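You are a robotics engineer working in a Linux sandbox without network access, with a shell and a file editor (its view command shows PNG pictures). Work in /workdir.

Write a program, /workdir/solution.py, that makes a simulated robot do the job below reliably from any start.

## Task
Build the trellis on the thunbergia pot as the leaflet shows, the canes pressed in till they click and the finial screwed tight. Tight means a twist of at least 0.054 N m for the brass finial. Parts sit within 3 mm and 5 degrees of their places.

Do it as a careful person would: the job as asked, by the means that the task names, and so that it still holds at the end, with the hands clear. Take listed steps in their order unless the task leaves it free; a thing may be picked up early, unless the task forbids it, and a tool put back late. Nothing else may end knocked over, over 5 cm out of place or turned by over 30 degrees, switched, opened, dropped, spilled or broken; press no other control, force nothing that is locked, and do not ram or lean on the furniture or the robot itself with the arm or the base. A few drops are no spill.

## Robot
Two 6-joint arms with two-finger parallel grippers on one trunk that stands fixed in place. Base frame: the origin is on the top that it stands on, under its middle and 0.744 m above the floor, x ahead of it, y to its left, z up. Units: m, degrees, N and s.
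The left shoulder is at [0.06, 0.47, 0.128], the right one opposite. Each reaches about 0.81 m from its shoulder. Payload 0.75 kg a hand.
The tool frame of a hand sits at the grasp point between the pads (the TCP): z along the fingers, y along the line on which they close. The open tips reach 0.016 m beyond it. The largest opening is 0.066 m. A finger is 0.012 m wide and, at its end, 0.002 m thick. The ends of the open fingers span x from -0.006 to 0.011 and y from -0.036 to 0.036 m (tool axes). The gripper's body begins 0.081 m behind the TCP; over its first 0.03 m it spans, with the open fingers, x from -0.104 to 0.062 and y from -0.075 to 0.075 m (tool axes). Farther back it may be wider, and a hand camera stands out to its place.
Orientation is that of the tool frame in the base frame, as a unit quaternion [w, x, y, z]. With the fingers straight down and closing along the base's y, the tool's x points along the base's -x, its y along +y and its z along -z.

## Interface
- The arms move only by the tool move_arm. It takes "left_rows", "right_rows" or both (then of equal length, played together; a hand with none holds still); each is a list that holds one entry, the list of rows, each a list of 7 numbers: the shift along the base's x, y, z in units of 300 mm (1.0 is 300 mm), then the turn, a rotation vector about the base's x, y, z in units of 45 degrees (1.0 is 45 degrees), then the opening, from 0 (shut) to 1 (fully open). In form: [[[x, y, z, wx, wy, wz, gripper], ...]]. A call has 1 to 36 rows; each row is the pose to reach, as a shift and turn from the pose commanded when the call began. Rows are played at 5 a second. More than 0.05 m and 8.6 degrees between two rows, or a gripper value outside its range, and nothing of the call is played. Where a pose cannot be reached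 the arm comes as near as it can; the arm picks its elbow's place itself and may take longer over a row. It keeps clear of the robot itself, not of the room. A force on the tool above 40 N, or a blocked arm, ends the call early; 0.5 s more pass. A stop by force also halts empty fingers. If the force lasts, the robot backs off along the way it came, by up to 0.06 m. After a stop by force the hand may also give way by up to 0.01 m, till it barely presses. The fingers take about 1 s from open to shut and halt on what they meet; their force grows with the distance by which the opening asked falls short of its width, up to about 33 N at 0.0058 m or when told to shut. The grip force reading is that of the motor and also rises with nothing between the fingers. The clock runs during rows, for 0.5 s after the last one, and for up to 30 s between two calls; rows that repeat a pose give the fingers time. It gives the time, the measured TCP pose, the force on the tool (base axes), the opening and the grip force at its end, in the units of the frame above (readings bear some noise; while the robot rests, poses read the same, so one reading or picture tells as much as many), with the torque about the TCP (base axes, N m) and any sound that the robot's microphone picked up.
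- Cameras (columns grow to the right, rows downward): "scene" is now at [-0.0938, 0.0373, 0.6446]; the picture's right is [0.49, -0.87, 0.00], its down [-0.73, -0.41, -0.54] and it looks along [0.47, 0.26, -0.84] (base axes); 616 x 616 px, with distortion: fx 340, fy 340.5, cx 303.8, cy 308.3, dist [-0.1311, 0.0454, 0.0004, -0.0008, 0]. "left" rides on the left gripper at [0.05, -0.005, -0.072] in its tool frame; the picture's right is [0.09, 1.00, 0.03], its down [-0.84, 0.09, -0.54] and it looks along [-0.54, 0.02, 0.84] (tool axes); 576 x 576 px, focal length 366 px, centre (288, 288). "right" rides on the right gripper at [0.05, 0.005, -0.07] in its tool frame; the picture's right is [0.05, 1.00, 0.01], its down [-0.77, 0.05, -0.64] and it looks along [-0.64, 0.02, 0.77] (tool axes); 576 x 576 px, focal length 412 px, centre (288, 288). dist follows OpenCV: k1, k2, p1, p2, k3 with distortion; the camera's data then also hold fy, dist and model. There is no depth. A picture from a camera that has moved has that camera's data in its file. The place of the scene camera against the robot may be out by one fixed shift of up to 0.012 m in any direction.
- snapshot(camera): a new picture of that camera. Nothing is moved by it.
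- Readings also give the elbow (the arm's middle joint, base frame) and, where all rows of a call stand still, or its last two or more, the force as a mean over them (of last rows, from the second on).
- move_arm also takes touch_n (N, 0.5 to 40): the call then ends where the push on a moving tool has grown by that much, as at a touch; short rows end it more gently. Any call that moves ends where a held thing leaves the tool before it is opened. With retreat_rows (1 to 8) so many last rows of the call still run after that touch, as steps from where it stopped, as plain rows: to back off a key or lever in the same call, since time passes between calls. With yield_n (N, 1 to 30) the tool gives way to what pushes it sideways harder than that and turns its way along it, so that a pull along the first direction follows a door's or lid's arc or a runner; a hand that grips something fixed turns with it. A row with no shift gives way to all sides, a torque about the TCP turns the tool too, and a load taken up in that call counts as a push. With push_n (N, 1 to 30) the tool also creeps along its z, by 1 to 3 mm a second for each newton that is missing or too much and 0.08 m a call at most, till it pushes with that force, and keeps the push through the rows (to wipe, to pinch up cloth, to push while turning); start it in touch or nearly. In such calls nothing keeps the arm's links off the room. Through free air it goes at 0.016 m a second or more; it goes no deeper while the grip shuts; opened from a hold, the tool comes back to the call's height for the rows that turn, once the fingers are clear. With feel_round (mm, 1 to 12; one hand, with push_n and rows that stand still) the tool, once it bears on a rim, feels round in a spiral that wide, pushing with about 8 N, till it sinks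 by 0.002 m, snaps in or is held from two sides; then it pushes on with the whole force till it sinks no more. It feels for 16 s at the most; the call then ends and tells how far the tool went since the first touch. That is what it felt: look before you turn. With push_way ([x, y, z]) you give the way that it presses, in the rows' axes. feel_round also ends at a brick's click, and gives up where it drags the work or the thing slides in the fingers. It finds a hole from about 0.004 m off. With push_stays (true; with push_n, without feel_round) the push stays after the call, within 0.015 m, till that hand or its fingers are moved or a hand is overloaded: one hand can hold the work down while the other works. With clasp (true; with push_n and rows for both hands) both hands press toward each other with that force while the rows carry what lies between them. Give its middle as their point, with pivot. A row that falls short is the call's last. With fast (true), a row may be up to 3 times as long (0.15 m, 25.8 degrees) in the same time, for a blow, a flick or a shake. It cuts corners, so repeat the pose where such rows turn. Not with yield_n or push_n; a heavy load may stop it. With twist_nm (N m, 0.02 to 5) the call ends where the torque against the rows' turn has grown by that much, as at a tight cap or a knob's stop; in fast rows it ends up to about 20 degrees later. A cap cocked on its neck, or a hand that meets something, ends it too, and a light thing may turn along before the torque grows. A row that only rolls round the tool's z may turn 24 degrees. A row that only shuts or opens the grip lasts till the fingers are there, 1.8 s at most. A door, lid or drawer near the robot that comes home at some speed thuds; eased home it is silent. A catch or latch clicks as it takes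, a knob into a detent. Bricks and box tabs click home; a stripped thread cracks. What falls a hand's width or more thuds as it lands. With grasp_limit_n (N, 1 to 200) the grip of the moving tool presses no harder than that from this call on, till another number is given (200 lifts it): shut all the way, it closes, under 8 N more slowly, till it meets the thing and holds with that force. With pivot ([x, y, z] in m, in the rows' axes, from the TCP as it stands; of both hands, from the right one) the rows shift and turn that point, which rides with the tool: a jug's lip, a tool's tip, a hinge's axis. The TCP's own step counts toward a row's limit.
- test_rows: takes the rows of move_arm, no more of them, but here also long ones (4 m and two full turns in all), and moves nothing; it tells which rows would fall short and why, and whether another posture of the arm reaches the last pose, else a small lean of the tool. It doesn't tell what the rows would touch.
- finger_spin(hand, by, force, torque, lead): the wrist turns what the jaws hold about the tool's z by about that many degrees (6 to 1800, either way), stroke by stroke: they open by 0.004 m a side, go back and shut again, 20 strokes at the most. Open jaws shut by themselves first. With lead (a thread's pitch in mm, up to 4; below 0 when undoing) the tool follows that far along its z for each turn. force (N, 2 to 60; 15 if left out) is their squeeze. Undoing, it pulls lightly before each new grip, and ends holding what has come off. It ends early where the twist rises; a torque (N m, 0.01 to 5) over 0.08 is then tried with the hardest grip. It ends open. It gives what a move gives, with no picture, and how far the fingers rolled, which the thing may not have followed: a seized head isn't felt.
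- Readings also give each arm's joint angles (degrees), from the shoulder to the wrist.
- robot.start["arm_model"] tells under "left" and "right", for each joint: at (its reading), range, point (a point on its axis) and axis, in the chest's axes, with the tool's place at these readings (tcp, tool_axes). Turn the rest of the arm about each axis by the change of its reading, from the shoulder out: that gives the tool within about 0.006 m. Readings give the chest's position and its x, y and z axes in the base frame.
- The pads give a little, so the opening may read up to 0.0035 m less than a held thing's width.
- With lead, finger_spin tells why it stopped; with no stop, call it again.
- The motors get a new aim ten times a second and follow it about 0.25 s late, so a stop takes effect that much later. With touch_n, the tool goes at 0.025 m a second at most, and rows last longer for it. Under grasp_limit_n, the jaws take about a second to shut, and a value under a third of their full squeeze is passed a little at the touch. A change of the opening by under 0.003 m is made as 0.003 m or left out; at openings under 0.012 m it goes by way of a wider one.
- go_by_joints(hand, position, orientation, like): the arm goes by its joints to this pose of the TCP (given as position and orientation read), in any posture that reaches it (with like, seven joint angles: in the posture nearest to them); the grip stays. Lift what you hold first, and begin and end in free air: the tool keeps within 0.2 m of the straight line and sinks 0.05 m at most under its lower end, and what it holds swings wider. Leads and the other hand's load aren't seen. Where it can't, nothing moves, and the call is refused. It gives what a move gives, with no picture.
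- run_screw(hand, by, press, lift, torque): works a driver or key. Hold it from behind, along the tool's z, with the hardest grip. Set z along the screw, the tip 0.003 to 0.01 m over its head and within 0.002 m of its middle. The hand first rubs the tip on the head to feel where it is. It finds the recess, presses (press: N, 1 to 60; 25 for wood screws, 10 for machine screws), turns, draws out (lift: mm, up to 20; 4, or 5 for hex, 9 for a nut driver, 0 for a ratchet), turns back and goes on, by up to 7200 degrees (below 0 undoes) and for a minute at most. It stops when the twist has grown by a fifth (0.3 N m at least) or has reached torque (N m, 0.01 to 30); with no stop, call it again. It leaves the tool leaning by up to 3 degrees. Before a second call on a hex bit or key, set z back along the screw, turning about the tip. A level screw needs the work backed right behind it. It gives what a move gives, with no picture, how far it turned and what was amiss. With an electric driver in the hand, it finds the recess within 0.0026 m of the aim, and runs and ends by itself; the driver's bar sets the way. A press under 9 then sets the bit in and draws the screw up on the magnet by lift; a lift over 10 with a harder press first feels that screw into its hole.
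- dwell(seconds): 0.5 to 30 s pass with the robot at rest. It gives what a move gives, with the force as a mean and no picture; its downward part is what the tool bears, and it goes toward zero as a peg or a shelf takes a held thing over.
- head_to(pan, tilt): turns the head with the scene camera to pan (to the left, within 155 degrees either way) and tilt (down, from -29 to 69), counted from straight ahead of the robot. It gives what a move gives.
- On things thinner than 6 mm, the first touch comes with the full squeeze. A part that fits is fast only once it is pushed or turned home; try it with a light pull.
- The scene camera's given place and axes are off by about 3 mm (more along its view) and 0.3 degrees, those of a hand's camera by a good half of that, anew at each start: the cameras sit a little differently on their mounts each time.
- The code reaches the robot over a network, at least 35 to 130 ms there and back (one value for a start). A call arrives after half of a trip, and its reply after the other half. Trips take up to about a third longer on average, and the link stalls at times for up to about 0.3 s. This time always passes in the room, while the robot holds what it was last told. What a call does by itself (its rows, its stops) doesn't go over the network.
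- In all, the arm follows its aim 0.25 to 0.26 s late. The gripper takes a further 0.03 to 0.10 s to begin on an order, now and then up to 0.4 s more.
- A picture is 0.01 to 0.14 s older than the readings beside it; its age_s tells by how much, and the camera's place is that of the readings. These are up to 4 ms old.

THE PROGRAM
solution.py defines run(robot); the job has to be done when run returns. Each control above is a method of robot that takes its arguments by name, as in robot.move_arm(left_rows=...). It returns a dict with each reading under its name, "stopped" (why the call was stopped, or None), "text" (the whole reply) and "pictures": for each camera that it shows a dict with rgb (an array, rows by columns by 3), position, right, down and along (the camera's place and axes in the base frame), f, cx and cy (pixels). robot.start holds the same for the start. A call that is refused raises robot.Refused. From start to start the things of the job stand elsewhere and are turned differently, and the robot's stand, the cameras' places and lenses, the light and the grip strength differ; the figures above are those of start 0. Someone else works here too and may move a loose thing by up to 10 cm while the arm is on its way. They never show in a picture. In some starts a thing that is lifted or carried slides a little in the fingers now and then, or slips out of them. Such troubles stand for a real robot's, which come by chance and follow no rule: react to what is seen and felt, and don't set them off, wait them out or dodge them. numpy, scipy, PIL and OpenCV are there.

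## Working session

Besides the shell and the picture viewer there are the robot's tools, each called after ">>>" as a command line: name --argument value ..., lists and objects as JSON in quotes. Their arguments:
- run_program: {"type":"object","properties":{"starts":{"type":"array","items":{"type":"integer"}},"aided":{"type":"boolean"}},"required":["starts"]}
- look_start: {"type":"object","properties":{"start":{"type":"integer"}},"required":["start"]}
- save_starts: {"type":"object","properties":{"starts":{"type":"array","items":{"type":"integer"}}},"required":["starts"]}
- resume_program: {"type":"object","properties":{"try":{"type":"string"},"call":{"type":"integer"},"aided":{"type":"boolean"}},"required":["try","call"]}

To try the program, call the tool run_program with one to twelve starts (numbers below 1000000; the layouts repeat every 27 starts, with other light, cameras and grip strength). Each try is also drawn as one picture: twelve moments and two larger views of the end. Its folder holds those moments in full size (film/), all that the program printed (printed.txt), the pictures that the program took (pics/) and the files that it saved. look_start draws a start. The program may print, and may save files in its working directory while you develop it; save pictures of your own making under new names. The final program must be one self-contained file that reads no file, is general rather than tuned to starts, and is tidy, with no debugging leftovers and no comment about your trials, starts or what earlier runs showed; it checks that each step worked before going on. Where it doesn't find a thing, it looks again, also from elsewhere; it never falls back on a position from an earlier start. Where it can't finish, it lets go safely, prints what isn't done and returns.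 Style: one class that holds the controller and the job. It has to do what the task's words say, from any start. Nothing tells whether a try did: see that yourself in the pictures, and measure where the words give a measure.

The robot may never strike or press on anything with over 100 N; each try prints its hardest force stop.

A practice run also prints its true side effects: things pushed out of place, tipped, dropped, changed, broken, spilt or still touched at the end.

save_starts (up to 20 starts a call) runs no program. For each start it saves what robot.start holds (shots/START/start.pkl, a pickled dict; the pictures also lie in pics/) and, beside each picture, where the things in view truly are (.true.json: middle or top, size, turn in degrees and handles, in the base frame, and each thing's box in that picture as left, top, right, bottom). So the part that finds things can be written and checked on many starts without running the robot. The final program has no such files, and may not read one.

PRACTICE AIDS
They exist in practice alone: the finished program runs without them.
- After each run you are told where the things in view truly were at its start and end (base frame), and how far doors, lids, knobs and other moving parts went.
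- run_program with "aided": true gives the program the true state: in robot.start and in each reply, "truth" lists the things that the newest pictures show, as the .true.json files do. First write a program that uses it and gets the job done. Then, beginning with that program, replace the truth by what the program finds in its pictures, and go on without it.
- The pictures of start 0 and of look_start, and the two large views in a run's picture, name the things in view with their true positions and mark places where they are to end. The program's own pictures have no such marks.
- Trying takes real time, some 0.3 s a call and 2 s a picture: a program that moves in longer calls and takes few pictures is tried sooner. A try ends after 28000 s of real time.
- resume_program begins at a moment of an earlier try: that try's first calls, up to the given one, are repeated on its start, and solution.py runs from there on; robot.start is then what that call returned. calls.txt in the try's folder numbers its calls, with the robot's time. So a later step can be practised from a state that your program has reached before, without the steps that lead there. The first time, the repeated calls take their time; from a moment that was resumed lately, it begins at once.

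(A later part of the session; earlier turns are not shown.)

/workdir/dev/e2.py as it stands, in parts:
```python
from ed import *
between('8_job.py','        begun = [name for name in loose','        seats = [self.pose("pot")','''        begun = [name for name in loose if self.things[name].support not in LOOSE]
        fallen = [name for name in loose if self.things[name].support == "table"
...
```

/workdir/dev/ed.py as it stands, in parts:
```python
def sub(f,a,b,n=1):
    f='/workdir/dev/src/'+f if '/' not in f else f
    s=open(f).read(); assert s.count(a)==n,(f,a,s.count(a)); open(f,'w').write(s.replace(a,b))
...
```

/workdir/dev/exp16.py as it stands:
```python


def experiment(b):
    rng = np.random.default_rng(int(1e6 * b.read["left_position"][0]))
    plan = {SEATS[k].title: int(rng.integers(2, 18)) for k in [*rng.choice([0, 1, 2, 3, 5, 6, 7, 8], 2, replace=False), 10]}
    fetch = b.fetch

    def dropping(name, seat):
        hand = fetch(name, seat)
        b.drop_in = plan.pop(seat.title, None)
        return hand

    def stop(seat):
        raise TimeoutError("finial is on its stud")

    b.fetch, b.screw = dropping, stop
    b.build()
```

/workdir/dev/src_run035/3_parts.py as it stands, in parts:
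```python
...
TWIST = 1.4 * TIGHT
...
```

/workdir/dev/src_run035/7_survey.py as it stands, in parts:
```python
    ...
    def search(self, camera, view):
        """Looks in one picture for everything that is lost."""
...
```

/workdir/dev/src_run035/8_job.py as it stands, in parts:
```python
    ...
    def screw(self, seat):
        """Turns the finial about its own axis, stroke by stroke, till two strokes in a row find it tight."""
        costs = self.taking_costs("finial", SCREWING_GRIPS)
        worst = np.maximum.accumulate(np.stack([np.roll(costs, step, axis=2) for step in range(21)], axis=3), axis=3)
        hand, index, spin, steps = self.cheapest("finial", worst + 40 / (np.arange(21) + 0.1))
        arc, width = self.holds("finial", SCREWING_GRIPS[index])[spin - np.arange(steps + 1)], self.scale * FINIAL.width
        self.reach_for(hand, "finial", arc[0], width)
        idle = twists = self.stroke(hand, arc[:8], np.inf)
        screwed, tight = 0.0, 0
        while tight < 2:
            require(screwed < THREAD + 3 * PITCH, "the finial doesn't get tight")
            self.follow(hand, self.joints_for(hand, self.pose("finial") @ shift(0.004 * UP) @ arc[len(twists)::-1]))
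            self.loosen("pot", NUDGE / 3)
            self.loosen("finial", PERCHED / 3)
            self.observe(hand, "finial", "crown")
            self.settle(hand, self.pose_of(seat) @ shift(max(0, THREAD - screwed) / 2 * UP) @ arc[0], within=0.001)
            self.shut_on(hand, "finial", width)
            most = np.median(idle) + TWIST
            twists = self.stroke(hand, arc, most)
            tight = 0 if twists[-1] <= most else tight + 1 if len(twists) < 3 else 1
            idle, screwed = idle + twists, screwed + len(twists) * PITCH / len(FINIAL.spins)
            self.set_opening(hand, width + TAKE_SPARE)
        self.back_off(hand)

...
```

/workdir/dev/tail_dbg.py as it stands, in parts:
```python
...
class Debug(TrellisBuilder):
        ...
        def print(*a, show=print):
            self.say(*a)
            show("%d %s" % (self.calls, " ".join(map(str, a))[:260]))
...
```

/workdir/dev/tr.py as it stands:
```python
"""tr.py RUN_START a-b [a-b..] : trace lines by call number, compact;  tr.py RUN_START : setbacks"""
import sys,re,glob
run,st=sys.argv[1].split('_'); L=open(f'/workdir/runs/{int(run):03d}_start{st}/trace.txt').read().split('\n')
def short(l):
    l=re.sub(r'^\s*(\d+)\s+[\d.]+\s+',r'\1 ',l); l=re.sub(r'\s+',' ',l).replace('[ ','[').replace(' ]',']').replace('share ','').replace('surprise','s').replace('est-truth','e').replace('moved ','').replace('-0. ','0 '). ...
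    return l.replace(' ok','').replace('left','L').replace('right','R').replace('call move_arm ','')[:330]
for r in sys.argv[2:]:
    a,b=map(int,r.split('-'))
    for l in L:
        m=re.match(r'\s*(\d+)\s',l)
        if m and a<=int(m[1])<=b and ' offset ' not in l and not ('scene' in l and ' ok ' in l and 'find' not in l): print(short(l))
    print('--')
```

```bash
cd /workdir/dev; cat > t68.py <<'E'
import glob,re,numpy as np,pickle
for d in sorted(glob.glob('/workdir/runs/03[0-9]*')+glob.glob('/workdir/runs/029*')+glob.glob('/workdir/runs/04*')):
    try: T=open(d+'/trace.txt').read().split('\n')
    except: continue
    S=[(i,l) for i,l in enumerate(T) if 'STROKE' in l]
    if len(S)<4: continue
    vals=lambda l:[int(x) for x in l.split(':')[1].split('strayed')[0].split()]
    tilt=[re.search(r'tilt (\d+)',l)[1] for l in T[:S[-1][0]] if 'travel' in l][-1]
    sc=[l for l in T if ' scale ' in l][-1].split()[3]
    first=np.mean([vals(l)[0] for _,l in S[1:-1]]); op=np.mean(vals(S[0][1]))
    print(d[15:17]+'_'+d.split('start')[1],'t',tilt,'s',sc[:4],'n',len(S),'steps',sum(len(vals(l)) for _,l in S[1:]),'open %.0f first %.0f'%(op,first),'most',S[-1][1].split()[4],vals(S[-2][1])[-2:],vals(S[-1][1]))
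E
python3 t68.py
```

```text
29_0 t 1 s 0.98 n 11 steps 177 open 3 first 3 most 10 [10, 19] [18]
29_10 t 1 s 0.98 n 14 steps 213 open 0 first 2 most 8 [8, 26] [16]
29_12 t 30 s 0.97 n 20 steps 163 open 1 first 0 most 9 [5, 11] [6, 20]
29_4 t 0 s 0.98 n 12 steps 191 open 1 first 4 most 10 [8, 12] [18]
29_5 t 25 s 0.98 n 25 steps 206 open 2 first 3 most 9 [3, 12] [22]
29_6 t 0 s 0.92 n 13 steps 212 open 2 first 3 most 11 [9, 18] [13]
29_8 t 0 s 0.92 n 11 steps 163 open -0 first 1 most 8 [6, 11] [21]
29_9 t 30 s 0.97 n 25 steps 198 open 0 first 1 most 8 [8] [7, 14]
31_11 t 0 s 0.93 n 12 steps 195 open 2 first 3 most 10 [9, 20] [22]
31_28 t 2 s 0.97 n 12 steps 197 open 2 first 2 most 10 [6, 10] [20]
31_29 t 1 s 0.98 n 13 steps 207 open 2 first 1 most 10 [6, 11] [15]
31_30 t 11 s 0.96 n 16 steps 168 open 1 first 2 most 10 [9, 13] [22]
31_40 t 0 s 0.95 n 12 steps 189 open 1 first 2 most 9 [1, 21] [18]
31_44 t 2 s 0.97 n 15 steps 229 open 1 first 3 most 6 [13] [16]
31_45 t 1 s 0.99 n 13 steps 207 open 2 first 2 most 10 [10, 14] [29]
33_34 t 30 s 0.93 n 19 steps 163 open 0 first 3 most 10 [7, 13] [14]
33_41 t 4 s 0.97 n 22 steps 174 open 2 first 3 most 11 [7, 18] [21]
33_42 t 5 s 0.95 n 16 steps 182 open -0 first 2 most 10 [9, 13] [17]
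33_43 t 0 s 0.94 n 11 steps 172 open 2 first 2 most 10 [5, 10] [16]
33_46 t 20 s 0.95 n 24 steps 215 open 2 first 3 most 10 [7, 14] [21]
33_47 t 35 s 0.98 n 24 steps 216 open -0 first 2 most 10 [5, 14] [15]
33_48 t 30 s 0.99 n 23 steps 182 open -0 first 2 most 9 [5, 11] [11]
33_49 t 26 s 0.99 n 23 steps 208 open -1 first 2 most 10 [7, 14] [14]
33_50 t 30 s 0.99 n 18 steps 153 open 1 first 1 most 10 [8, 17] [18]
33_52 t 0 s 0.96 n 13 steps 214 open 0 first 4 most 10 [4, 10] [22]
33_53 t 3 s 0.99 n 10 steps 154 open 2 first 1 most 10 [6, 10] [16]
35_77 t 30 s 0.99 n 18 steps 153 open 1 first 3 most 10 [8, 18] [13]
35_78 t 36 s 0.93 n 22 steps 173 open -1 first 1 most 10 [5, 13] [13]
35_79 t 0 s 0.96 n 13 steps 214 open 0 first 2 most 10 [6, 12] [25]
35_80 t 1 s 0.99 n 10 steps 155 open 0 first 4 most 10 [9, 24] [28]
35_81 t 0 s 0.98 n 11 steps 176 open 2 first 2 most 10 [6, 10] [14]
35_82 t 2 s 0.96 n 12 steps 198 open 0 first 2 most 10 [9, 16] [24]
35_83 t 4 s 0.98 n 13 steps 208 open 1 first 2 most 10 [10, 23] [27]
35_84 t 15 s 0.96 n 19 steps 167 open 2 first 3 most 10 [8, 18] [22]
35_85 t 1 s 0.98 n 12 steps 191 open 1 first 3 most 10 [8, 21] [25]
35_86 t 25 s 0.98 n 23 steps 207 open -0 first 2 most 11 [6, 17] [21]
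35_87 t 1 s 0.92 n 13 steps 211 open 2 first 2 most 10 [5, 11] [20]
35_88 t 25 s 0.94 n 20 steps 163 open 1 first 1 most 9 [5, 17] [11]
```

```bash
cd /workdir/dev; python3 - <<'E'
from ed import *
sub('8_job.py','most = np.median(idle) + TWIST','most = np.median(idle) + TWIST * abs(arc[0, 2, 2])')
E
./build.sh tail_dbg.py exp16.py
```

```text
(no output)
```

>>> run_program --starts '[89,90,91,92,93,94,95,96,97,98,99,100]' --aided true

```text
start 89: the program ran to its end; ended at 1087 s after 529 calls; force stops 0; side effects: none; picture: runs/036_start89/film.png
truly, at the start (base frame, m): thunbergia pot middle [0.26, 0.223, 0.082], turned 118.0 degrees; trellis hoop middle [0.352, 0.471, 0.01], turned -11.0 degrees; trellis crown middle [0.538, 0.275, 0.025], turned 19.0 degrees; trellis cane middle [0.129, 0.112, 0.041], turned -48.0 degrees; trellis cane middle [0.168, 0.072, 0.041], turned 49.0 degrees; trellis cane middle [0.207, 0.033, 0.041], turned -62.0 degrees; trellis cane middle [0.246, -0.007, 0.041], turned 81.0 degrees; trellis cane middle [0.089, 0.073, 0.041], turned 29.0 degrees; trellis cane middle [0.128, 0.033, 0.041], turned -37.0 degrees; trellis cane middle [0.167, -0.006, 0.041], turned -39.0 degrees; trellis cane middle [0.206, -0.046, 0.041], turned -29.0 degrees; brass finial middle [0.123, -0.097, 0.006], turned -109.0 degrees; leaflet middle [0.645, 0.102, 0.121], turned -142.0 degrees
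truly, at the end (base frame, m): thunbergia pot middle [0.258, 0.23, 0.082], turned 118.0 degrees; trellis hoop middle [0.258, 0.231, 0.147], turned -62.0 degrees; trellis crown middle [0.257, 0.231, 0.248], turned 28.0 degrees; trellis cane middle [0.318, 0.212, 0.188], turned -28.0 degrees; trellis cane middle [0.277, 0.29, 0.103], turned 136.0 degrees; trellis cane middle [0.198, 0.249, 0.188], turned -123.0 degrees; trellis cane middle [0.198, 0.249, 0.103], turned -4.0 degrees; trellis cane middle [0.319, 0.212, 0.103], turned -54.0 degrees; trellis cane middle [0.24, 0.17, 0.103], turned -41.0 degrees; trellis cane middle [0.24, 0.17, 0.188], turned -130.0 degrees; brass finial middle [0.257, 0.231, 0.292], turned -141.0 degrees; cane block middle [0.167, 0.034, 0.005], turned -136.0 degrees
224 Setback with the third cane in the hoop: the cane 4 slipped out of the left hand
234 Setback with the third cane in the hoop: no hand gets at the cane 4
253 Setback with the third cane in the hoop: the fingers missed the cane 4
266 Setback with the third cane in the hoop: the cane 4 doesn't show where it was
356 Setback with the fourth cane in the hoop: the cane 0 slipped out of the left hand
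467 Setback with the finial on the crown: the finial slipped out of the right hand
512 Setback with the finial on the crown: the finial didn't go in
529  stop
    raise TimeoutError("finial is on its stud")
TimeoutError: finial is on its stud

start 90: the program ran to its end; ended at 2026 s after 696 calls; force stops 0; side effects: none; picture: runs/036_start90/film.png
truly, at the start (base frame, m): thunbergia pot middle [0.299, 0.063, 0.084], turned 103.0 degrees; trellis hoop middle [0.098, 0.255, 0.009], turned -123.0 degrees; trellis crown middle [0.446, 0.291, 0.025], turned 10.0 degrees; trellis cane middle [0.163, -0.079, 0.042], turned -100.0 degrees; trellis cane middle [0.222, -0.079, 0.042], turned -88.0 degrees; trellis cane middle [0.28, -0.078, 0.042], turned -173.0 degrees; trellis cane middle [0.339, -0.078, 0.042], turned 170.0 degrees; trellis cane middle [0.164, -0.137, 0.042], turned 11.0 degrees; trellis cane middle [0.222, -0.137, 0.042], turned -50.0 degrees; trellis cane middle [0.281, -0.137, 0.042], turned -59.0 degrees; trellis cane middle [0.339, -0.137, 0.042], turned -20.0 degrees; brass finial middle [0.075, -0.113, 0.005], turned 173.0 degrees; cane block middle [0.251, -0.108, 0.004], turned -90.0 degrees
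truly, at the end (base frame, m): thunbergia pot middle [0.299, 0.063, 0.084], turned 102.0 degrees; trellis hoop middle [0.299, 0.063, 0.153], turned -167.0 degrees; trellis crown middle [0.446, 0.291, 0.025], turned 10.0 degrees; trellis cane middle [0.315, 0.004, 0.069], turned -78.0 degrees; trellis cane middle [0.355, 0.028, 0.107], turned 32.0 degrees; trellis cane middle [0.335, 0.119, 0.196], turned 62.0 degrees; trellis cane middle [0.355, 0.028, 0.196], turned 22.0 degrees; trellis cane middle [0.243, 0.099, 0.107], turned -29.0 degrees; trellis cane middle [0.264, 0.008, 0.107], turned 28.0 degrees; trellis cane middle [0.243, 0.099, 0.196], turned -14.0 degrees; brass finial middle [0.075, -0.113, 0.005], turned 173.0 degrees
33 Setback with the first cane in the pot: the cane 7 slipped out of the left hand
99 Setback with the second cane in the pot: the cane 6 doesn't show where it was
157 Setback with the third cane in the pot: the cane 5 doesn't show where it was
173 Setback with the third cane in the pot: the cane 5 doesn't show where it was
343 Setback with the second cane in the hoop: the cane 2 doesn't show where it was
358 Setback with the second cane in the hoop: the cane 2 doesn't show where it was
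376 Setback with the second cane in the hoop: the cane 2 doesn't show where it was
406 Setback with the second cane in the hoop: the cane 2 slipped out of the right hand
468 Setback with the third cane in the hoop: the cane 4 doesn't show where it was
527 Setback with the fourth cane in the hoop: the cane 0 doesn't show where it was
542 Setback with the fourth cane in the hoop: the cane 0 doesn't show where it was
557 Setback with the fourth cane in the hoop: the cane 0 doesn't show where it was
582 Setback with the fourth cane in the hoop: the cane 0 doesn't show where it was
598 Setback with the fourth cane in the hoop: the cane 0 doesn't show where it was
612 Setback with the fourth cane in the hoop: the cane 0 doesn't show where it was
626 Setback with the fourth cane in the hoop: the cane 0 doesn't show where it was
652 Setback with the fourth cane in the hoop: the cane 0 doesn't show where it was
668 Setback with the fourth cane in the hoop: the cane 0 doesn't show where it was
693 Setback with the fourth cane in the hoop: the cane 0 doesn't show where it was
696 Not done: the fourth cane in the hoop; the crown on the canes; the finial on the crown

start 91: the program ran to its end; ended at 1067 s after 529 calls; force stops 1, the hardest at 40 N; side effects: none; picture: runs/036_start91/film.png
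truly, at the start (base frame, m): thunbergia pot middle [0.197, 0.319, 0.09], turned 143.0 degrees; trellis hoop middle [0.529, 0.431, 0.014], turned 36.0 degrees; trellis crown middle [0.409, 0.191, 0.03], turned -91.0 degrees; trellis cane middle [0.128, 0.066, 0.047], turned -61.0 degrees; trellis cane middle [0.182, 0.042, 0.047], turned 132.0 degrees; trellis cane middle [0.236, 0.018, 0.047], turned 108.0 degrees; trellis cane middle [0.289, -0.006, 0.047], turned -171.0 degrees; trellis cane middle [0.104, 0.013, 0.047], turned -173.0 degrees; trellis cane middle [0.158, -0.011, 0.047], turned -129.0 degrees; trellis cane middle [0.211, -0.035, 0.047], turned 73.0 degrees; trellis cane middle [0.265, -0.059, 0.047], turned -59.0 degrees; brass finial middle [0.35, 0.045, 0.01], turned 120.0 degrees
truly, at the end (base frame, m): thunbergia pot middle [0.195, 0.323, 0.09], turned 142.0 degrees; trellis hoop middle [0.194, 0.324, 0.158], turned -38.0 degrees; trellis crown middle [0.194, 0.324, 0.264], turned -128.0 degrees; trellis cane middle [0.129, 0.315, 0.112], turned -86.0 degrees; trellis cane middle [0.261, 0.332, 0.112], turned 126.0 degrees; trellis cane middle [0.26, 0.332, 0.202], turned -174.0 degrees; trellis cane middle [0.129, 0.315, 0.202], turned 163.0 degrees; trellis cane middle [0.203, 0.257, 0.112], turned 134.0 degrees; trellis cane middle [0.186, 0.39, 0.202], turned 109.0 degrees; trellis cane middle [0.203, 0.258, 0.202], turned 28.0 degrees; brass finial middle [0.194, 0.324, 0.312], turned 132.0 degrees
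60 Setback with the second cane in the pot: the cane 2 slipped out of the left hand
159 Setback with the hoop on the canes: the hoop doesn't show where it was
311 Setback with the fourth cane in the hoop: the cane 0 slipped out of the left hand
354 Setback with the fourth cane in the hoop: the left arm was stopped: stopped in row 1 (left hand): the force on the tool passed its limit at 40 N (the readings are from after the stop); the commanded pose is now the measured one
374 Setback with the fourth cane in the hoop: the fingers missed the cane 0
471 Setback with the finial on the crown: the finial slipped out of the left hand
529  stop
    raise TimeoutError("finial is on its stud")
TimeoutError: finial is on its stud

start 92: the program ran to its end; ended at 1139 s after 545 calls; force stops 1, the hardest at 46 N; side effects: none; picture: runs/036_start92/film.png
truly, at the start (base frame, m): thunbergia pot middle [0.257, 0.209, 0.083], turned 31.0 degrees; trellis hoop middle [0.3, 0.449, 0.01], turned -46.0 degrees; trellis crown middle [0.55, 0.256, 0.026], turned 117.0 degrees; trellis cane middle [0.138, 0.09, 0.042], turned 67.0 degrees; trellis cane middle [0.175, 0.047, 0.042], turned -116.0 degrees; trellis cane middle [0.213, 0.005, 0.042], turned -25.0 degrees; trellis cane middle [0.25, -0.037, 0.042], turned 29.0 degrees; trellis cane middle [0.096, 0.052, 0.042], turned 157.0 degrees; trellis cane middle [0.133, 0.01, 0.042], turned 139.0 degrees; trellis cane middle [0.17, -0.032, 0.042], turned 21.0 degrees; trellis cane middle [0.208, -0.074, 0.042], turned -67.0 degrees; brass finial middle [-0.108, 0.081, 0.006], turned -130.0 degrees; cane block middle [0.173, 0.008, 0.005], turned -138.0 degrees; leaflet middle [0.698, 0.141, 0.122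], turned -130.0 degrees
truly, at the end (base frame, m): thunbergia pot middle [0.254, 0.214, 0.083], turned 33.0 degrees; trellis hoop middle [0.254, 0.215, 0.149], turned -57.0 degrees; trellis crown middle [0.254, 0.215, 0.251], turned 123.0 degrees; trellis cane middle [0.317, 0.202, 0.104], turned -113.0 degrees; trellis cane middle [0.267, 0.277, 0.19], turned -46.0 degrees; trellis cane middle [0.192, 0.228, 0.19], turned 39.0 degrees; trellis cane middle [0.241, 0.152, 0.104], turned 87.0 degrees; trellis cane middle [0.192, 0.227, 0.104], turned 128.0 degrees; trellis cane middle [0.316, 0.202, 0.19], turned 114.0 degrees; trellis cane middle [0.241, 0.153, 0.19], turned 74.0 degrees; brass finial middle [0.254, 0.215, 0.296], turned 158.0 degrees; cane block middle [0.167, 0.007, 0.005], turned -135.0 degrees
163 Setback with the first cane in the hoop: the cane 1 slipped out of the left hand
201 Setback with the first cane in the hoop: the left arm reaches no farther
338 Setback with the fourth cane in the hoop: the cane 0 slipped out of the left hand
347 Setback with the fourth cane in the hoop: the cane 0 doesn't show where it was
360 Setback with the fourth cane in the hoop: no hand gets at the cane 0
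370 Setback with the fourth cane in the hoop: no hand gets at the cane 0
391 Setback with the fourth cane in the hoop: the right hand doesn't get to its aim
409 Setback with the fourth cane in the hoop: the left arm was stopped: stopped in row 4 (left hand): the force on the tool passed its limit at 46 N (the readings are from after the stop); the commanded pose is now the measured one
507 Setback with the finial on the crown: the finial slipped out of the left hand
545  stop
    raise TimeoutError("finial is on its stud")
TimeoutError: finial is on its stud

start 93: the program ran to its end; ended at 1447 s after 558 calls; force stops 0; side effects: none; picture: runs/036_start93/film.png
truly, at the start (base frame, m): thunbergia pot middle [0.243, -0.014, 0.081], turned 163.0 degrees; trellis hoop middle [0.145, 0.196, 0.006], turned -20.0 degrees; trellis crown middle [0.428, 0.188, 0.022], turned -21.0 degrees; trellis cane middle [0.19, -0.13, 0.039], turned 83.0 degrees; trellis cane middle [0.242, -0.157, 0.039], turned -25.0 degrees; trellis cane middle [0.293, -0.185, 0.039], turned -1.0 degrees; trellis cane middle [0.345, -0.213, 0.039], turned 48.0 degrees; trellis cane middle [0.163, -0.181, 0.039], turned 27.0 degrees; trellis cane middle [0.214, -0.209, 0.039], turned 111.0 degrees; trellis cane middle [0.266, -0.237, 0.039], turned 123.0 degrees; trellis cane middle [0.317, -0.264, 0.039], turned 9.0 degrees; brass finial middle [0.217, -0.276, 0.002], turned -155.0 degrees; cane block middle [0.254, -0.197, 0.001], turned -118.0 degrees; leaflet middle [0.7, 0.22, 0.13], turned -96.0 degrees
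truly, at the end (base frame, m): thunbergia pot middle [0.243, -0.02, 0.081], turned 160.0 degrees; trellis hoop middle [0.243, -0.02, 0.15], turned 161.0 degrees; trellis crown middle [0.428, 0.188, 0.022], turned -21.0 degrees; trellis cane middle [0.302, 0.009, 0.193], turned 115.0 degrees; trellis cane middle [0.183, -0.049, 0.193], turned 30.0 degrees; trellis cane middle [0.302, 0.009, 0.104], turned -141.0 degrees; trellis cane middle [0.214, 0.04, 0.193], turned 176.0 degrees; trellis cane middle [0.264, -0.041, 0.066], turned -55.0 degrees; trellis cane middle [0.183, -0.048, 0.104], turned 125.0 degrees; trellis cane middle [0.214, 0.04, 0.104], turned 86.0 degrees; trellis cane middle [0.271, -0.08, 0.104], turned 123.0 degrees; brass finial middle [0.217, -0.276, 0.002], turned -155.0 degrees; cane block middle [0.253, -0.198, 0.001], turned -118.0 degrees
97 Setback with the third cane in the pot: the cane 2 slipped out of the right hand
104 Setback with the third cane in the pot: the cane 2 doesn't show where it was
110 Setback with the third cane in the pot: the cane 2 doesn't show where it was
171 Setback with the fourth cane in the pot: the cane 3 slipped out of the right hand
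356 Setback with the fourth cane in the hoop: the cane 3 doesn't show where it was
372 Setback with the fourth cane in the hoop: the cane 3 doesn't show where it was
390 Setback with the fourth cane in the hoop: the cane 3 doesn't show where it was
408 Setback with the fourth cane in the hoop: the cane 3 doesn't show where it was
432 Setback with the fourth cane in the hoop: the cane 3 doesn't show where it was
454 Setback with the fourth cane in the hoop: the cane 3 doesn't show where it was
488 Setback with the fourth cane in the hoop: no hand gets at the cane 3
520 Setback with the fourth cane in the hoop: the fingers missed the cane 3
537 Setback with the fourth cane in the hoop: no hand gets at the cane 3
556 Setback with the fourth cane in the hoop: the cane 3 doesn't show where it was
558 Not done: the fourth cane in the hoop; the crown on the canes; the finial on the crown

start 94: the program ran to its end; ended at 1478 s after 511 calls; force stops 2, the hardest at 40 N; side effects: none; picture: runs/036_start94/film.png
truly, at the start (base frame, m): thunbergia pot middle [0.219, 0.254, 0.088], turned 142.0 degrees; trellis hoop middle [0.412, 0.391, 0.014], turned -88.0 degrees; trellis crown middle [0.532, 0.266, 0.029], turned -138.0 degrees; trellis cane middle [0.15, 0.093, 0.046], turned -72.0 degrees; trellis cane middle [0.177, 0.043, 0.046], turned 71.0 degrees; trellis cane middle [0.204, -0.007, 0.046], turned -59.0 degrees; trellis cane middle [0.231, -0.058, 0.046], turned -105.0 degrees; trellis cane middle [0.1, 0.067, 0.046], turned -14.0 degrees; trellis cane middle [0.127, 0.016, 0.046], turned 98.0 degrees; trellis cane middle [0.153, -0.034, 0.046], turned -133.0 degrees; trellis cane middle [0.18, -0.085, 0.046], turned 52.0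 degrees; brass finial middle [-0.067, 0.088, 0.01], turned -74.0 degrees
truly, at the end (base frame, m): thunbergia pot middle [0.216, 0.258, 0.088], turned 142.0 degrees; trellis hoop middle [0.216, 0.259, 0.155], turned -128.0 degrees; trellis crown middle [0.532, 0.266, 0.029], turned -138.0 degrees; trellis cane middle [0.152, 0.25, 0.109], turned -122.0 degrees; trellis cane middle [0.208, 0.322, 0.109], turned 48.0 degrees; trellis cane middle [0.28, 0.267, 0.197], turned -76.0 degrees; trellis cane middle [0.208, 0.323, 0.197], turned -84.0 degrees; trellis cane middle [0.224, 0.194, 0.109], turned -6.0 degrees; trellis cane middle [0.28, 0.266, 0.109], turned 135.0 degrees; trellis cane middle [0.224, 0.211, 0.108], turned 169.0 degrees; trellis cane middle [0.152, 0.251, 0.197], turned 115.0 degrees; brass finial middle [-0.067, 0.088, 0.01], turned -74.0 degrees
200 Setback with the second cane in the hoop: the cane 1 slipped out of the left hand
215 Setback with the second cane in the hoop: the cane 1 doesn't show where it was
229 Setback with the second cane in the hoop: the cane 1 doesn't show where it was
244 Setback with the second cane in the hoop: the cane 1 doesn't show where it was
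309 Setback with the fourth cane in the hoop: the cane 1 doesn't show where it was
325 Setback with the fourth cane in the hoop: the cane 1 doesn't show where it was
348 Setback with the fourth cane in the hoop: the cane 1 doesn't show where it was
374 Setback with the fourth cane in the hoop: the right arm was stopped: stopped in row 14 (right hand): the force on the tool passed its limit at 40 N (the readings are from after the stop); the commanded pose is now the measured one
389 Setback with the fourth cane in the hoop: the cane 1 doesn't show where it was
416 Setback with the fourth cane in the hoop: the right arm was stopped: stopped in row 6 (right hand): the force on the tool passed its limit at 40 N (the readings are from after the stop); the commanded pose is now the measured one
429 Setback with the fourth cane in the hoop: the cane 1 doesn't show where it was
447 Setback with the fourth cane in the hoop: the cane 1 doesn't show where it was
472 Setback with the fourth cane in the hoop: the cane 1 doesn't show where it was
509 Setback with the fourth cane in the hoop: the cane 1 doesn't show where it was
511 Not done: the fourth cane in the hoop; the crown on the canes; the finial on the crown

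start 95: the program ran to its end; ended at 1151 s after 565 calls; force stops 0; side effects: none; picture: runs/036_start95/film.png
truly, at the start (base frame, m): thunbergia pot middle [0.272, 0.108, 0.083], turned -124.0 degrees; trellis hoop middle [0.176, 0.322, 0.008], turned -151.0 degrees; trellis crown middle [0.411, 0.397, 0.024], turned 129.0 degrees; trellis cane middle [0.214, -0.176, 0.041], turned 85.0 degrees; trellis cane middle [0.27, -0.16, 0.041], turned -37.0 degrees; trellis cane middle [0.327, -0.145, 0.041], turned -102.0 degrees; trellis cane middle [0.383, -0.13, 0.041], turned 162.0 degrees; trellis cane middle [0.23, -0.232, 0.041], turned 72.0 degrees; trellis cane middle [0.286, -0.216, 0.041], turned 93.0 degrees; trellis cane middle [0.342, -0.201, 0.041], turned -40.0 degrees; trellis cane middle [0.398, -0.186, 0.041], turned 56.0 degrees; brass finial middle [0.121, -0.038, 0.004], turned 159.0 degrees; cane block middle [0.306, -0.181, 0.003], turned -75.0 degrees
truly, at the end (base frame, m): thunbergia pot middle [0.271, 0.109, 0.083], turned -124.0 degrees; trellis hoop middle [0.271, 0.109, 0.151], turned -124.0 degrees; trellis crown middle [0.271, 0.109, 0.256], turned 56.0 degrees; trellis cane middle [0.335, 0.121, 0.105], turned -9.0 degrees; trellis cane middle [0.258, 0.173, 0.105], turned 85.0 degrees; trellis cane middle [0.336, 0.122, 0.194], turned -42.0 degrees; trellis cane middle [0.258, 0.174, 0.194], turned -177.0 degrees; trellis cane middle [0.207, 0.096, 0.194], turned 117.0 degrees; trellis cane middle [0.284, 0.044, 0.105], turned -89.0 degrees; trellis cane middle [0.207, 0.096, 0.105], turned 168.0 degrees; brass finial middle [0.271, 0.109, 0.302], turned -71.0 degrees; cane block middle [0.305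, -0.182, 0.003], turned -74.0 degrees
63 Setback with the second cane in the pot: the cane 6 slipped out of the left hand
73 Setback with the second cane in the pot: no hand gets at the cane 6
409 Setback with the fourth cane in the hoop: the cane 2 slipped out of the right hand
532 Setback with the finial on the crown: the finial slipped out of the left hand
565  stop
    raise TimeoutError("finial is on its stud")
TimeoutError: finial is on its stud

start 96: the program ran to its end; ended at 1601 s after 633 calls; force stops 1, the hardest at 40 N; side effects: none; picture: runs/036_start96/film.png
truly, at the start (base frame, m): thunbergia pot middle [0.153, 0.061, 0.086], turned 84.0 degrees; trellis hoop middle [0.037, 0.283, 0.012], turned 96.0 degrees; trellis crown middle [0.311, 0.415, 0.028], turned 129.0 degrees; trellis cane middle [0.05, -0.143, 0.044], turned 136.0 degrees; trellis cane middle [0.105, -0.128, 0.044], turned -107.0 degrees; trellis cane middle [0.16, -0.112, 0.044], turned -157.0 degrees; trellis cane middle [0.214, -0.097, 0.044], turned -27.0 degrees; trellis cane middle [0.066, -0.198, 0.044], turned -37.0 degrees; trellis cane middle [0.12, -0.183, 0.044], turned -6.0 degrees; trellis cane middle [0.175, -0.167, 0.044], turned 151.0 degrees; trellis cane middle [0.23, -0.151, 0.044], turned -135.0 degrees; brass finial middle [0.334, -0.007, 0.008], turned 83.0 degrees; cane block middle [0.14, -0.147, 0.007], turned -74.0 degrees
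truly, at the end (base frame, m): thunbergia pot middle [0.14, 0.081, 0.086], turned 59.0 degrees; trellis hoop middle [0.14, 0.081, 0.153], turned 150.0 degrees; trellis crown middle [0.311, 0.415, 0.028], turned 129.0 degrees; trellis cane middle [0.124, 0.144, 0.194], turned 101.0 degrees; trellis cane middle [0.077, 0.084, 0.08], turned 118.0 degrees; trellis cane middle [0.124, 0.144, 0.107], turned -148.0 degrees; trellis cane middle [0.203, 0.097, 0.107], turned -103.0 degrees; trellis cane middle [0.078, 0.065, 0.194], turned -79.0 degrees; trellis cane middle [0.078, 0.065, 0.107], turned -17.0 degrees; trellis cane middle [0.202, 0.098, 0.194], turned 111.0 degrees; trellis cane middle [0.156, 0.019, 0.107], turned -101.0 degrees; brass finial middle [0.334, -0.007, 0.008], turned 83.0 degrees; cane block middle [0.137, -0.146, 0.007], turned -73.0 degrees; leaflet middle [0.544, 0.413, 0.128], turned -90.0 degrees
102 Setback with the third cane in the pot: the cane 2 slipped out of the right hand
146 Setback with the third cane in the pot: the cane 2 didn't go in
174 Setback with the third cane in the pot: the cane 2 didn't go in
177 Setback with the third cane in the pot: the right arm fell short of its aim
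185 Setback with the third cane in the pot: the right arm was stopped: stopped in row 8 (right hand): the force on the tool passed its limit at 40 N (the readings are from after the stop); the commanded pose is now the measured one
269 Setback with the first cane in the hoop: the cane 0 doesn't show where it was
284 Setback with the first cane in the hoop: the cane 0 doesn't show where it was
310 Setback with the first cane in the hoop: the cane 0 slipped out of the right hand
336 Setback with the first cane in the hoop: the fingers missed the cane 0
378 Setback with the second cane in the hoop: the cane 1 doesn't show where it was
501 Setback with the fourth cane in the hoop: the fingers missed the cane 1
512 Setback with the fourth cane in the hoop: no hand gets at the cane 1
521 Setback with the fourth cane in the hoop: no hand gets at the cane 1
531 Setback with the fourth cane in the hoop: no hand gets at the cane 1
541 Setback with the fourth cane in the hoop: no hand gets at the cane 1
552 Setback with the fourth cane in the hoop: no hand gets at the cane 1
564 Setback with the fourth cane in the hoop: no hand gets at the cane 1
587 Setback with the fourth cane in the hoop: the fingers missed the cane 1
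611 Setback with the fourth cane in the hoop: the cane 1 slipped out of the left hand
631 Setback with the fourth cane in the hoop: the cane 1 doesn't show where it was
633 Not done: the fourth cane in the hoop; the crown on the canes; the finial on the crown

start 97: the program ran to its end; ended at 1106 s after 411 calls; force stops 0; side effects: none; picture: runs/036_start97/film.png
truly, at the start (base frame, m): thunbergia pot middle [0.244, 0.106, 0.083], turned -64.0 degrees; trellis hoop middle [0.105, 0.272, 0.01], turned 164.0 degrees; trellis crown middle [0.313, 0.27, 0.025], turned -175.0 degrees; trellis cane middle [0.195, -0.054, 0.042], turned 8.0 degrees; trellis cane middle [0.251, -0.06, 0.042], turned -147.0 degrees; trellis cane middle [0.308, -0.066, 0.042], turned -41.0 degrees; trellis cane middle [0.364, -0.072, 0.042], turned 60.0 degrees; trellis cane middle [0.189, -0.11, 0.042], turned -173.0 degrees; trellis cane middle [0.245, -0.116, 0.042], turned -40.0 degrees; trellis cane middle [0.302, -0.123, 0.042], turned -102.0 degrees; trellis cane middle [0.358, -0.129, 0.042], turned 153.0 degrees; brass finial middle [0.028, 0.091, 0.006], turned 46.0 degrees; cane block middle [0.276, -0.091, 0.005], turned -96.0 degrees; leaflet middle [0.516, 0.492, 0.123], turned -92.0 degrees
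truly, at the end (base frame, m): thunbergia pot middle [0.243, 0.109, 0.083], turned -62.0 degrees; trellis hoop middle [0.243, 0.11, 0.15], turned 118.0 degrees; trellis crown middle [0.313, 0.27, 0.025], turned -175.0 degrees; trellis cane middle [0.305, 0.09, 0.105], turned 35.0 degrees; trellis cane middle [0.262, 0.171, 0.105], turned 162.0 degrees; trellis cane middle [0.182, 0.128, 0.105], turned -4.0 degrees; trellis cane middle [0.364, -0.072, 0.042], turned 60.0 degrees; trellis cane middle [0.304, 0.091, 0.191], turned -134.0 degrees; trellis cane middle [0.224, 0.048, 0.105], turned -29.0 degrees; trellis cane middle [0.222, 0.07, 0.068], turned 60.0 degrees; trellis cane middle [0.357, -0.128, 0.042], turned 153.0 degrees; brass finial middle [0.028, 0.091, 0.006], turned 46.0 degrees; leaflet middle [0.516, 0.492, 0.123], turned -92.0 degrees
130 Setback with the fourth cane in the pot: the cane 1 slipped out of the right hand
261 Setback with the second cane in the hoop: the cane 2 doesn't show where it was
277 Setback with the second cane in the hoop: the cane 2 doesn't show where it was
291 Setback with the second cane in the hoop: the cane 2 doesn't show where it was
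307 Setback with the second cane in the hoop: the cane 2 doesn't show where it was
332 Setback with the second cane in the hoop: the fingers missed the cane 2
347 Setback with the second cane in the hoop: the cane 2 doesn't show where it was
363 Setback with the second cane in the hoop: the cane 2 doesn't show where it was
379 Setback with the second cane in the hoop: the cane 2 doesn't show where it was
394 Setback with the second cane in the hoop: the cane 2 doesn't show where it was
409 Setback with the second cane in the hoop: the cane 2 doesn't show where it was
411 Not done: the second cane in the hoop; the third cane in the hoop; the fourth cane in the hoop; the crown on the canes; the finial on the crown

start 98: the program ran to its end; ended at 759 s after 397 calls; force stops 0; side effects: none; picture: runs/036_start98/film.png
truly, at the start (base frame, m): thunbergia pot middle [0.254, 0.194, 0.087], turned 35.0 degrees; trellis hoop middle [0.326, 0.437, 0.012], turned 147.0 degrees; trellis crown middle [0.475, 0.281, 0.028], turned -59.0 degrees; trellis cane middle [0.099, 0.13, 0.045], turned -149.0 degrees; trellis cane middle [0.146, 0.095, 0.045], turned 151.0 degrees; trellis cane middle [0.192, 0.06, 0.045], turned 100.0 degrees; trellis cane middle [0.239, 0.026, 0.045], turned 101.0 degrees; trellis cane middle [0.065, 0.084, 0.045], turned -156.0 degrees; trellis cane middle [0.111, 0.049, 0.045], turned -148.0 degrees; trellis cane middle [0.158, 0.014, 0.045], turned 58.0 degrees; trellis cane middle [0.204, -0.021, 0.045], turned 47.0 degrees; brass finial middle [0.122, -0.115, 0.008], turned -164.0 degrees
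truly, at the end (base frame, m): thunbergia pot middle [0.251, 0.2, 0.087], turned 35.0 degrees; trellis hoop middle [0.251, 0.2, 0.155], turned 125.0 degrees; trellis crown middle [0.251, 0.201, 0.26], turned -55.0 degrees; trellis cane middle [0.186, 0.211, 0.198], turned -135.0 degrees; trellis cane middle [0.262, 0.265, 0.198], turned 153.0 degrees; trellis cane middle [0.24, 0.135, 0.109], turned 163.0 degrees; trellis cane middle [0.316, 0.188, 0.109], turned -179.0 degrees; trellis cane middle [0.24, 0.135, 0.198], turned -101.0 degrees; trellis cane middle [0.316, 0.189, 0.198], turned -138.0 degrees; trellis cane middle [0.187, 0.211, 0.109], turned 68.0 degrees; trellis cane middle [0.263, 0.264, 0.109], turned 139.0 degrees; brass finial middle [0.251, 0.201, 0.308], turned 81.0 degrees; cane block middle [0.151, 0.057, 0.007], turned -127.0 degrees
89 Setback with the third cane in the pot: the cane 1 slipped out of the left hand
274 Setback with the third cane in the hoop: the cane 7 slipped out of the left hand
365 Setback with the finial on the crown: the finial slipped out of the right hand
397  stop
    raise TimeoutError("finial is on its stud")
TimeoutError: finial is on its stud

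start 99: the program ran to its end; ended at 996 s after 493 calls; force stops 0; side effects: none; picture: runs/036_start99/film.png
truly, at the start (base frame, m): thunbergia pot middle [0.244, 0.244, 0.086], turned -1.0 degrees; trellis hoop middle [0.429, 0.41, 0.008], turned 56.0 degrees; trellis crown middle [0.486, 0.168, 0.025], turned 165.0 degrees; trellis cane middle [0.136, 0.136, 0.042], turned 140.0 degrees; trellis cane middle [0.18, 0.095, 0.042], turned 82.0 degrees; trellis cane middle [0.224, 0.055, 0.042], turned 50.0 degrees; trellis cane middle [0.269, 0.015, 0.042], turned 8.0 degrees; trellis cane middle [0.095, 0.092, 0.042], turned -128.0 degrees; trellis cane middle [0.14, 0.051, 0.042], turned -140.0 degrees; trellis cane middle [0.184, 0.011, 0.042], turned 61.0 degrees; trellis cane middle [0.228, -0.03, 0.042], turned -131.0 degrees; brass finial middle [0.168, -0.067, 0.004], turned 41.0 degrees
truly, at the end (base frame, m): thunbergia pot middle [0.241, 0.249, 0.086], turned -1.0 degrees; trellis hoop middle [0.241, 0.249, 0.156], turned -1.0 degrees; trellis crown middle [0.241, 0.249, 0.264], turned 179.0 degrees; trellis cane middle [0.193, 0.201, 0.109], turned 155.0 degrees; trellis cane middle [0.29, 0.296, 0.109], turned 36.0 degrees; trellis cane middle [0.29, 0.296, 0.2], turned 132.0 degrees; trellis cane middle [0.192, 0.202, 0.2], turned -26.0 degrees; trellis cane middle [0.289, 0.2, 0.109], turned -18.0 degrees; trellis cane middle [0.194, 0.297, 0.109], turned -125.0 degrees; trellis cane middle [0.194, 0.298, 0.2], turned 151.0 degrees; trellis cane middle [0.288, 0.2, 0.2], turned -112.0 degrees; brass finial middle [0.241, 0.249, 0.313], turned -79.0 degrees; cane block middle [0.181, 0.056, 0.003], turned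 -132.0 degrees
116 Setback with the fourth cane in the pot: the cane 3 slipped out of the left hand
229 Setback with the first cane in the hoop: the cane 5 slipped out of the left hand
440 Setback with the finial on the crown: the finial slipped out of the left hand
493  stop
    raise TimeoutError("finial is on its stud")
TimeoutError: finial is on its stud

start 100: the program ran to its end; ended at 1629 s after 727 calls; force stops 0; side effects: none; picture: runs/036_start100/film.png
truly, at the start (base frame, m): thunbergia pot middle [0.256, 0.061, 0.083], turned 154.0 degrees; trellis hoop middle [0.234, 0.314, 0.009], turned 170.0 degrees; trellis crown middle [0.451, 0.245, 0.025], turned 155.0 degrees; trellis cane middle [0.155, -0.193, 0.041], turned -6.0 degrees; trellis cane middle [0.202, -0.161, 0.041], turned -138.0 degrees; trellis cane middle [0.249, -0.128, 0.041], turned -170.0 degrees; trellis cane middle [0.296, -0.095, 0.041], turned -18.0 degrees; trellis cane middle [0.188, -0.24, 0.041], turned -59.0 degrees; trellis cane middle [0.235, -0.208, 0.041], turned -162.0 degrees; trellis cane middle [0.282, -0.175, 0.041], turned -115.0 degrees; trellis cane middle [0.329, -0.142, 0.041], turned 68.0 degrees; brass finial middle [0.416, -0.159, 0.005], turned -134.0 degrees; cane block middle [0.242, -0.168, 0.004], turned -55.0 degrees
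truly, at the end (base frame, m): thunbergia pot middle [0.257, 0.062, 0.083], turned 153.0 degrees; trellis hoop middle [0.256, 0.062, 0.15], turned -27.0 degrees; trellis crown middle [0.257, 0.063, 0.253], turned 153.0 degrees; trellis cane middle [0.318, 0.083, 0.192], turned 53.0 degrees; trellis cane middle [0.236, 0.123, 0.105], turned -176.0 degrees; trellis cane middle [0.277, 0.001, 0.192], turned 29.0 degrees; trellis cane middle [0.195, 0.042, 0.192], turned -130.0 degrees; trellis cane middle [0.195, 0.041, 0.105], turned 154.0 degrees; trellis cane middle [0.236, 0.124, 0.192], turned -156.0 degrees; brass finial middle [0.701, 0.039, 0.005], turned -5.0 degrees; cane block middle [0.241, -0.167, 0.004], turned -55.0 degrees
35 Setback with the first cane in the pot: the cane 4 slipped out of the left hand
139 Setback with the second cane in the pot: the cane 5 slipped out of the left hand
148 Setback with the second cane in the pot: no hand gets at the cane 5
418 Setback with the fourth cane in the hoop: no hand gets at the cane 5
427 Setback with the fourth cane in the hoop: no hand gets at the cane 5
435 Setback with the fourth cane in the hoop: no hand gets at the cane 5
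445 Setback with the fourth cane in the hoop: no hand gets at the cane 5
455 Setback with the fourth cane in the hoop: the cane 5 doesn't show where it was
466 Setback with the fourth cane in the hoop: no hand gets at the cane 5
555 Setback with the crown on the canes: the crown doesn't show where it was
605 Setback with the finial on the crown: the finial slipped out of the right hand
612 Setback with the finial on the crown: no hand gets at the finial
620 Setback with the finial on the crown: no hand gets at the finial
628 Setback with the finial on the crown: no hand gets at the finial
637 Setback with the finial on the crown: the finial doesn't show where it was
652 Setback with the finial on the crown: the finial doesn't show where it was
679 Setback with the finial on the crown: the finial doesn't show where it was
709 Setback with the finial on the crown: the finial isn't found
717 Setback with the finial on the crown: no hand gets at the finial
725 Setback with the finial on the crown: no hand gets at the finial
727 Not done: the finial on the crown
```

```bash
cd /workdir/dev; cat > t69.py <<'E'
import glob,re
for r in range(25,60):
    ds=sorted(glob.glob('/workdir/runs/%03d_*'%r)); out=[]
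    for d in ds:
        try: T=open(d+'/trace.txt').read().split('\n')
        except: continue
        for i,l in enumerate(T):
            if re.search('slipped|doesn.t show in the|left the',l) and 'Setback' in l and not any('INJECTED' in x for x in T[max(0,i-5):i]):
                shut=[x for x in T[:i] if 'opening 0.0' in x][-1]
                out.append('%s:%s@%s+%.0fs%s'%(d.split('start')[1],(re.search(r': the (\w+)',l) or [0,'?'])[1],l.split()[0],float(l.split()[1])-float(shut.split()[1]),'' if 'slipped' in l else '(noshow)'))
    if ds: print(r,len(ds),*out)
E
python3 t69.py
```

```text
25 4 12:finial@387+14s(noshow) 12:finial@395+33s(noshow) 12:finial@404+52s(noshow) 20:finial@405+2s(noshow) 20:finial@411+17s(noshow) 24:cane@238+4s 5:cane@293+10s 5:finial@471+2s(noshow)
26 3 12:crown@389+22s(noshow)
27 1
28 6 3:cane@21+5s 3:finial@368+7s 7:finial@401+2s
29 8 9:finial@376+2s
30 6
31 12 40:finial@367+2s
32 1
33 12 41:crown@392+5s 53:finial@315+5s 53:finial@340+2s 53:finial@361+13s
34 12 55:cane@253+21s(noshow) 57:cane@309+2s 57:finial@460+5s
35 12
36 12 96:cane@611+2s
```

```bash
cd /workdir/dev; python3 tr.py 36_97 130-150 | cut -c1-130 | grep -v "no merit" | head -20; python3 tr.py 36_97 250-335 | cut -c1-130 | grep -v "no merit\|scene\|settle" | head -50
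```

```text
130 Setback with the fourth cane in the pot: the cane 1 slipped out of the R hand
130 RECOVER
131 opening 9.0 -> 9.9 0.1
132 settle [-0.1 1.3 -6.9]
136 call head_to {'pan': -16.1, 'tilt': 66} | F [1.3, 0.9, 2.8]
138 call head_to {'pan': 53.9, 'tilt': 66} | F [1.3, 2.1, 2.5]
140 call head_to {'pan': 18.9, 'tilt': 59.0} | F [1.6, 2.2, 2.2]
141 travel L [192 82 243] tilt 0 q [71 10 74 2 98 29]
143 v038 L find cane 1 table merit 0.78 n 25 [284 -179 21] | e [5.6 -5.2 6.3] lean 13.8/0
143 STEP the fourth cane in the pot
143 travel R [230 -132 162] tilt 0 q [64 5 96 -2 81 34]
146 v039 R find cane 1 table merit 0.87 n 41 [209 -120 14] | e [3.3 -1.6 7.5] lean 2.6/0
146 travel R [262 -166 93] tilt 45 q [35 1 129 58 52 -110]
149 v040 R cane 1 0.62/0.69/0.70 n 73 s 9 [-0.4 -2.3 -9 -1.6 2.7 -2.3] | e [6.8 -0.9 0.3] lean 1.3/0
149 travel R [261 -172 93] tilt 60 q [30 2 139 83 57 46]
--
250 opening 0.0 -> 0.0 25.7
254 {'push_n': 16} | F [1.8, -2.7, 18.7]
255 {'push_n': 24} | heard: snap F [3.0, -4.4, 26.4]
259 STEP the second cane in the hoop
259 travel L [246 -99 117] tilt 20 q [71 37 57 3 67 -1]
261 v064 L cane 2 FAIL 0.08/0.11/0.13 n 8 s 0 [0 0 0 0 0 -0] | e [-106.5 13.9 0.1] lean 0.4/0
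261 Setback with the second cane in the hoop: the cane 2 doesn't show where it was
261 RECOVER
262 opening 32.9 -> 32.9 0.0
267 call head_to {'pan': -16.1, 'tilt': 66} | F [1.0, 1.9, 2.2]
269 call head_to {'pan': 53.9, 'tilt': 66} | F [0.1, 1.8, 2.5]
271 call head_to {'pan': 18.9, 'tilt': 59.0} | F [0.4, 1.7, 2.8]
272 travel L [243 215 327] tilt 0 q [54 -6 77 2 110 -3]
274 v069 L find cane 2 table merit 0.81 n 14 [398 -239 1] | e [28.6 -63.7 -41] lean 90.0/0
274 STEP the second cane in the hoop
274 travel R [374 -212 115] tilt 0 q [40 13 96 -2 74 -20]
277 Setback with the second cane in the hoop: the cane 2 doesn't show where it was
277 RECOVER
278 opening 66.0 -> 66.0 0.0
282 call head_to {'pan': -16.1, 'tilt': 66} | F [2.2, 0.9, 1.5]
284 call head_to {'pan': 53.9, 'tilt': 66} | F [2.3, 0.7, 1.4]
286 call head_to {'pan': 18.9, 'tilt': 59.0} | F [1.0, 0.9, 2.0]
287 travel L [255 220 327] tilt 0 q [52 -5 76 2 111 -20]
289 v075 L find cane 2 hoop merit 0.71 n 16 [268 172 148] | e [-44.4 72.2 2.7] lean 5.8/0
289 STEP the second cane in the hoop
289 travel L [265 163 271] tilt 6 q [54 5 75 6 105 -126]
291 v076 L cane 2 FAIL 0.30/0.29/0.66 n 68 s 21 [0 0 0 0 0 0] | e [-44.4 72.2 2.7] lean 5.8/0
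291 Setback with the second cane in the hoop: the cane 2 doesn't show where it was
291 RECOVER
292 opening 33.6 -> 33.6 0.0
298 call head_to {'pan': -16.1, 'tilt': 66} | F [-1.3, -1.0, -3.3]
300 call head_to {'pan': 53.9, 'tilt': 66} | F [-2.2, -1.0, -2.9]
302 call head_to {'pan': 18.9, 'tilt': 59.0} | F [0.0, -1.4, -2.4]
303 travel L [255 220 328] tilt 0 q [52 -5 76 2 111 -20]
305 v081 L find cane 2 hoop merit 0.67 n 15 [268 172 149] | e [-44.5 70.6 3.2] lean 3.7/0
305 STEP the second cane in the hoop
305 travel L [266 157 271] tilt 4 q [56 6 74 3 105 27]
307 v082 L cane 2 FAIL 0.28/0.45/0.72 n 27 s 10 [0 0 0 0 0 0] | e [-44.5 70.6 3.2] lean 3.7/0
307 Setback with the second cane in the hoop: the cane 2 doesn't show where it was
307 RECOVER
308 opening 33.4 -> 33.4 0.1
313 call head_to {'pan': -16.1, 'tilt': 66} | F [0.6, 0.6, -1.4]
315 call head_to {'pan': 53.9, 'tilt': 66} | F [0.9, 1.8, -1.2]
317 call head_to {'pan': 18.9, 'tilt': 59.0} | F [0.4, 0.5, -2.0]
318 travel L [267 222 328] tilt 0 q [50 -4 75 2 111 -37]
320 v087 L find cane 2 hoop merit 0.73 n 18 [267 172 149] | e [-36.4 73.4 3.7] lean 13.0/0
320 STEP the second cane in the hoop
320 travel L [282 178 269] tilt 13 q [45 2 81 15 100 92]
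323 v088 L cane 2 0.42/0.41/0.88 n 67 s 11 [0.3 10.1 7.2 13.2 -7 1.5] | e [-42.9 70.7 10.7] lean 2.6/0
326 v089 L cane 2 0.39/0.57/0.71 n 69 s 12 [-4.2 -2.9 -13.1 7.7 -4.3 -0] | e [-48.7 65.6 1.8] lean 6.1/0
```

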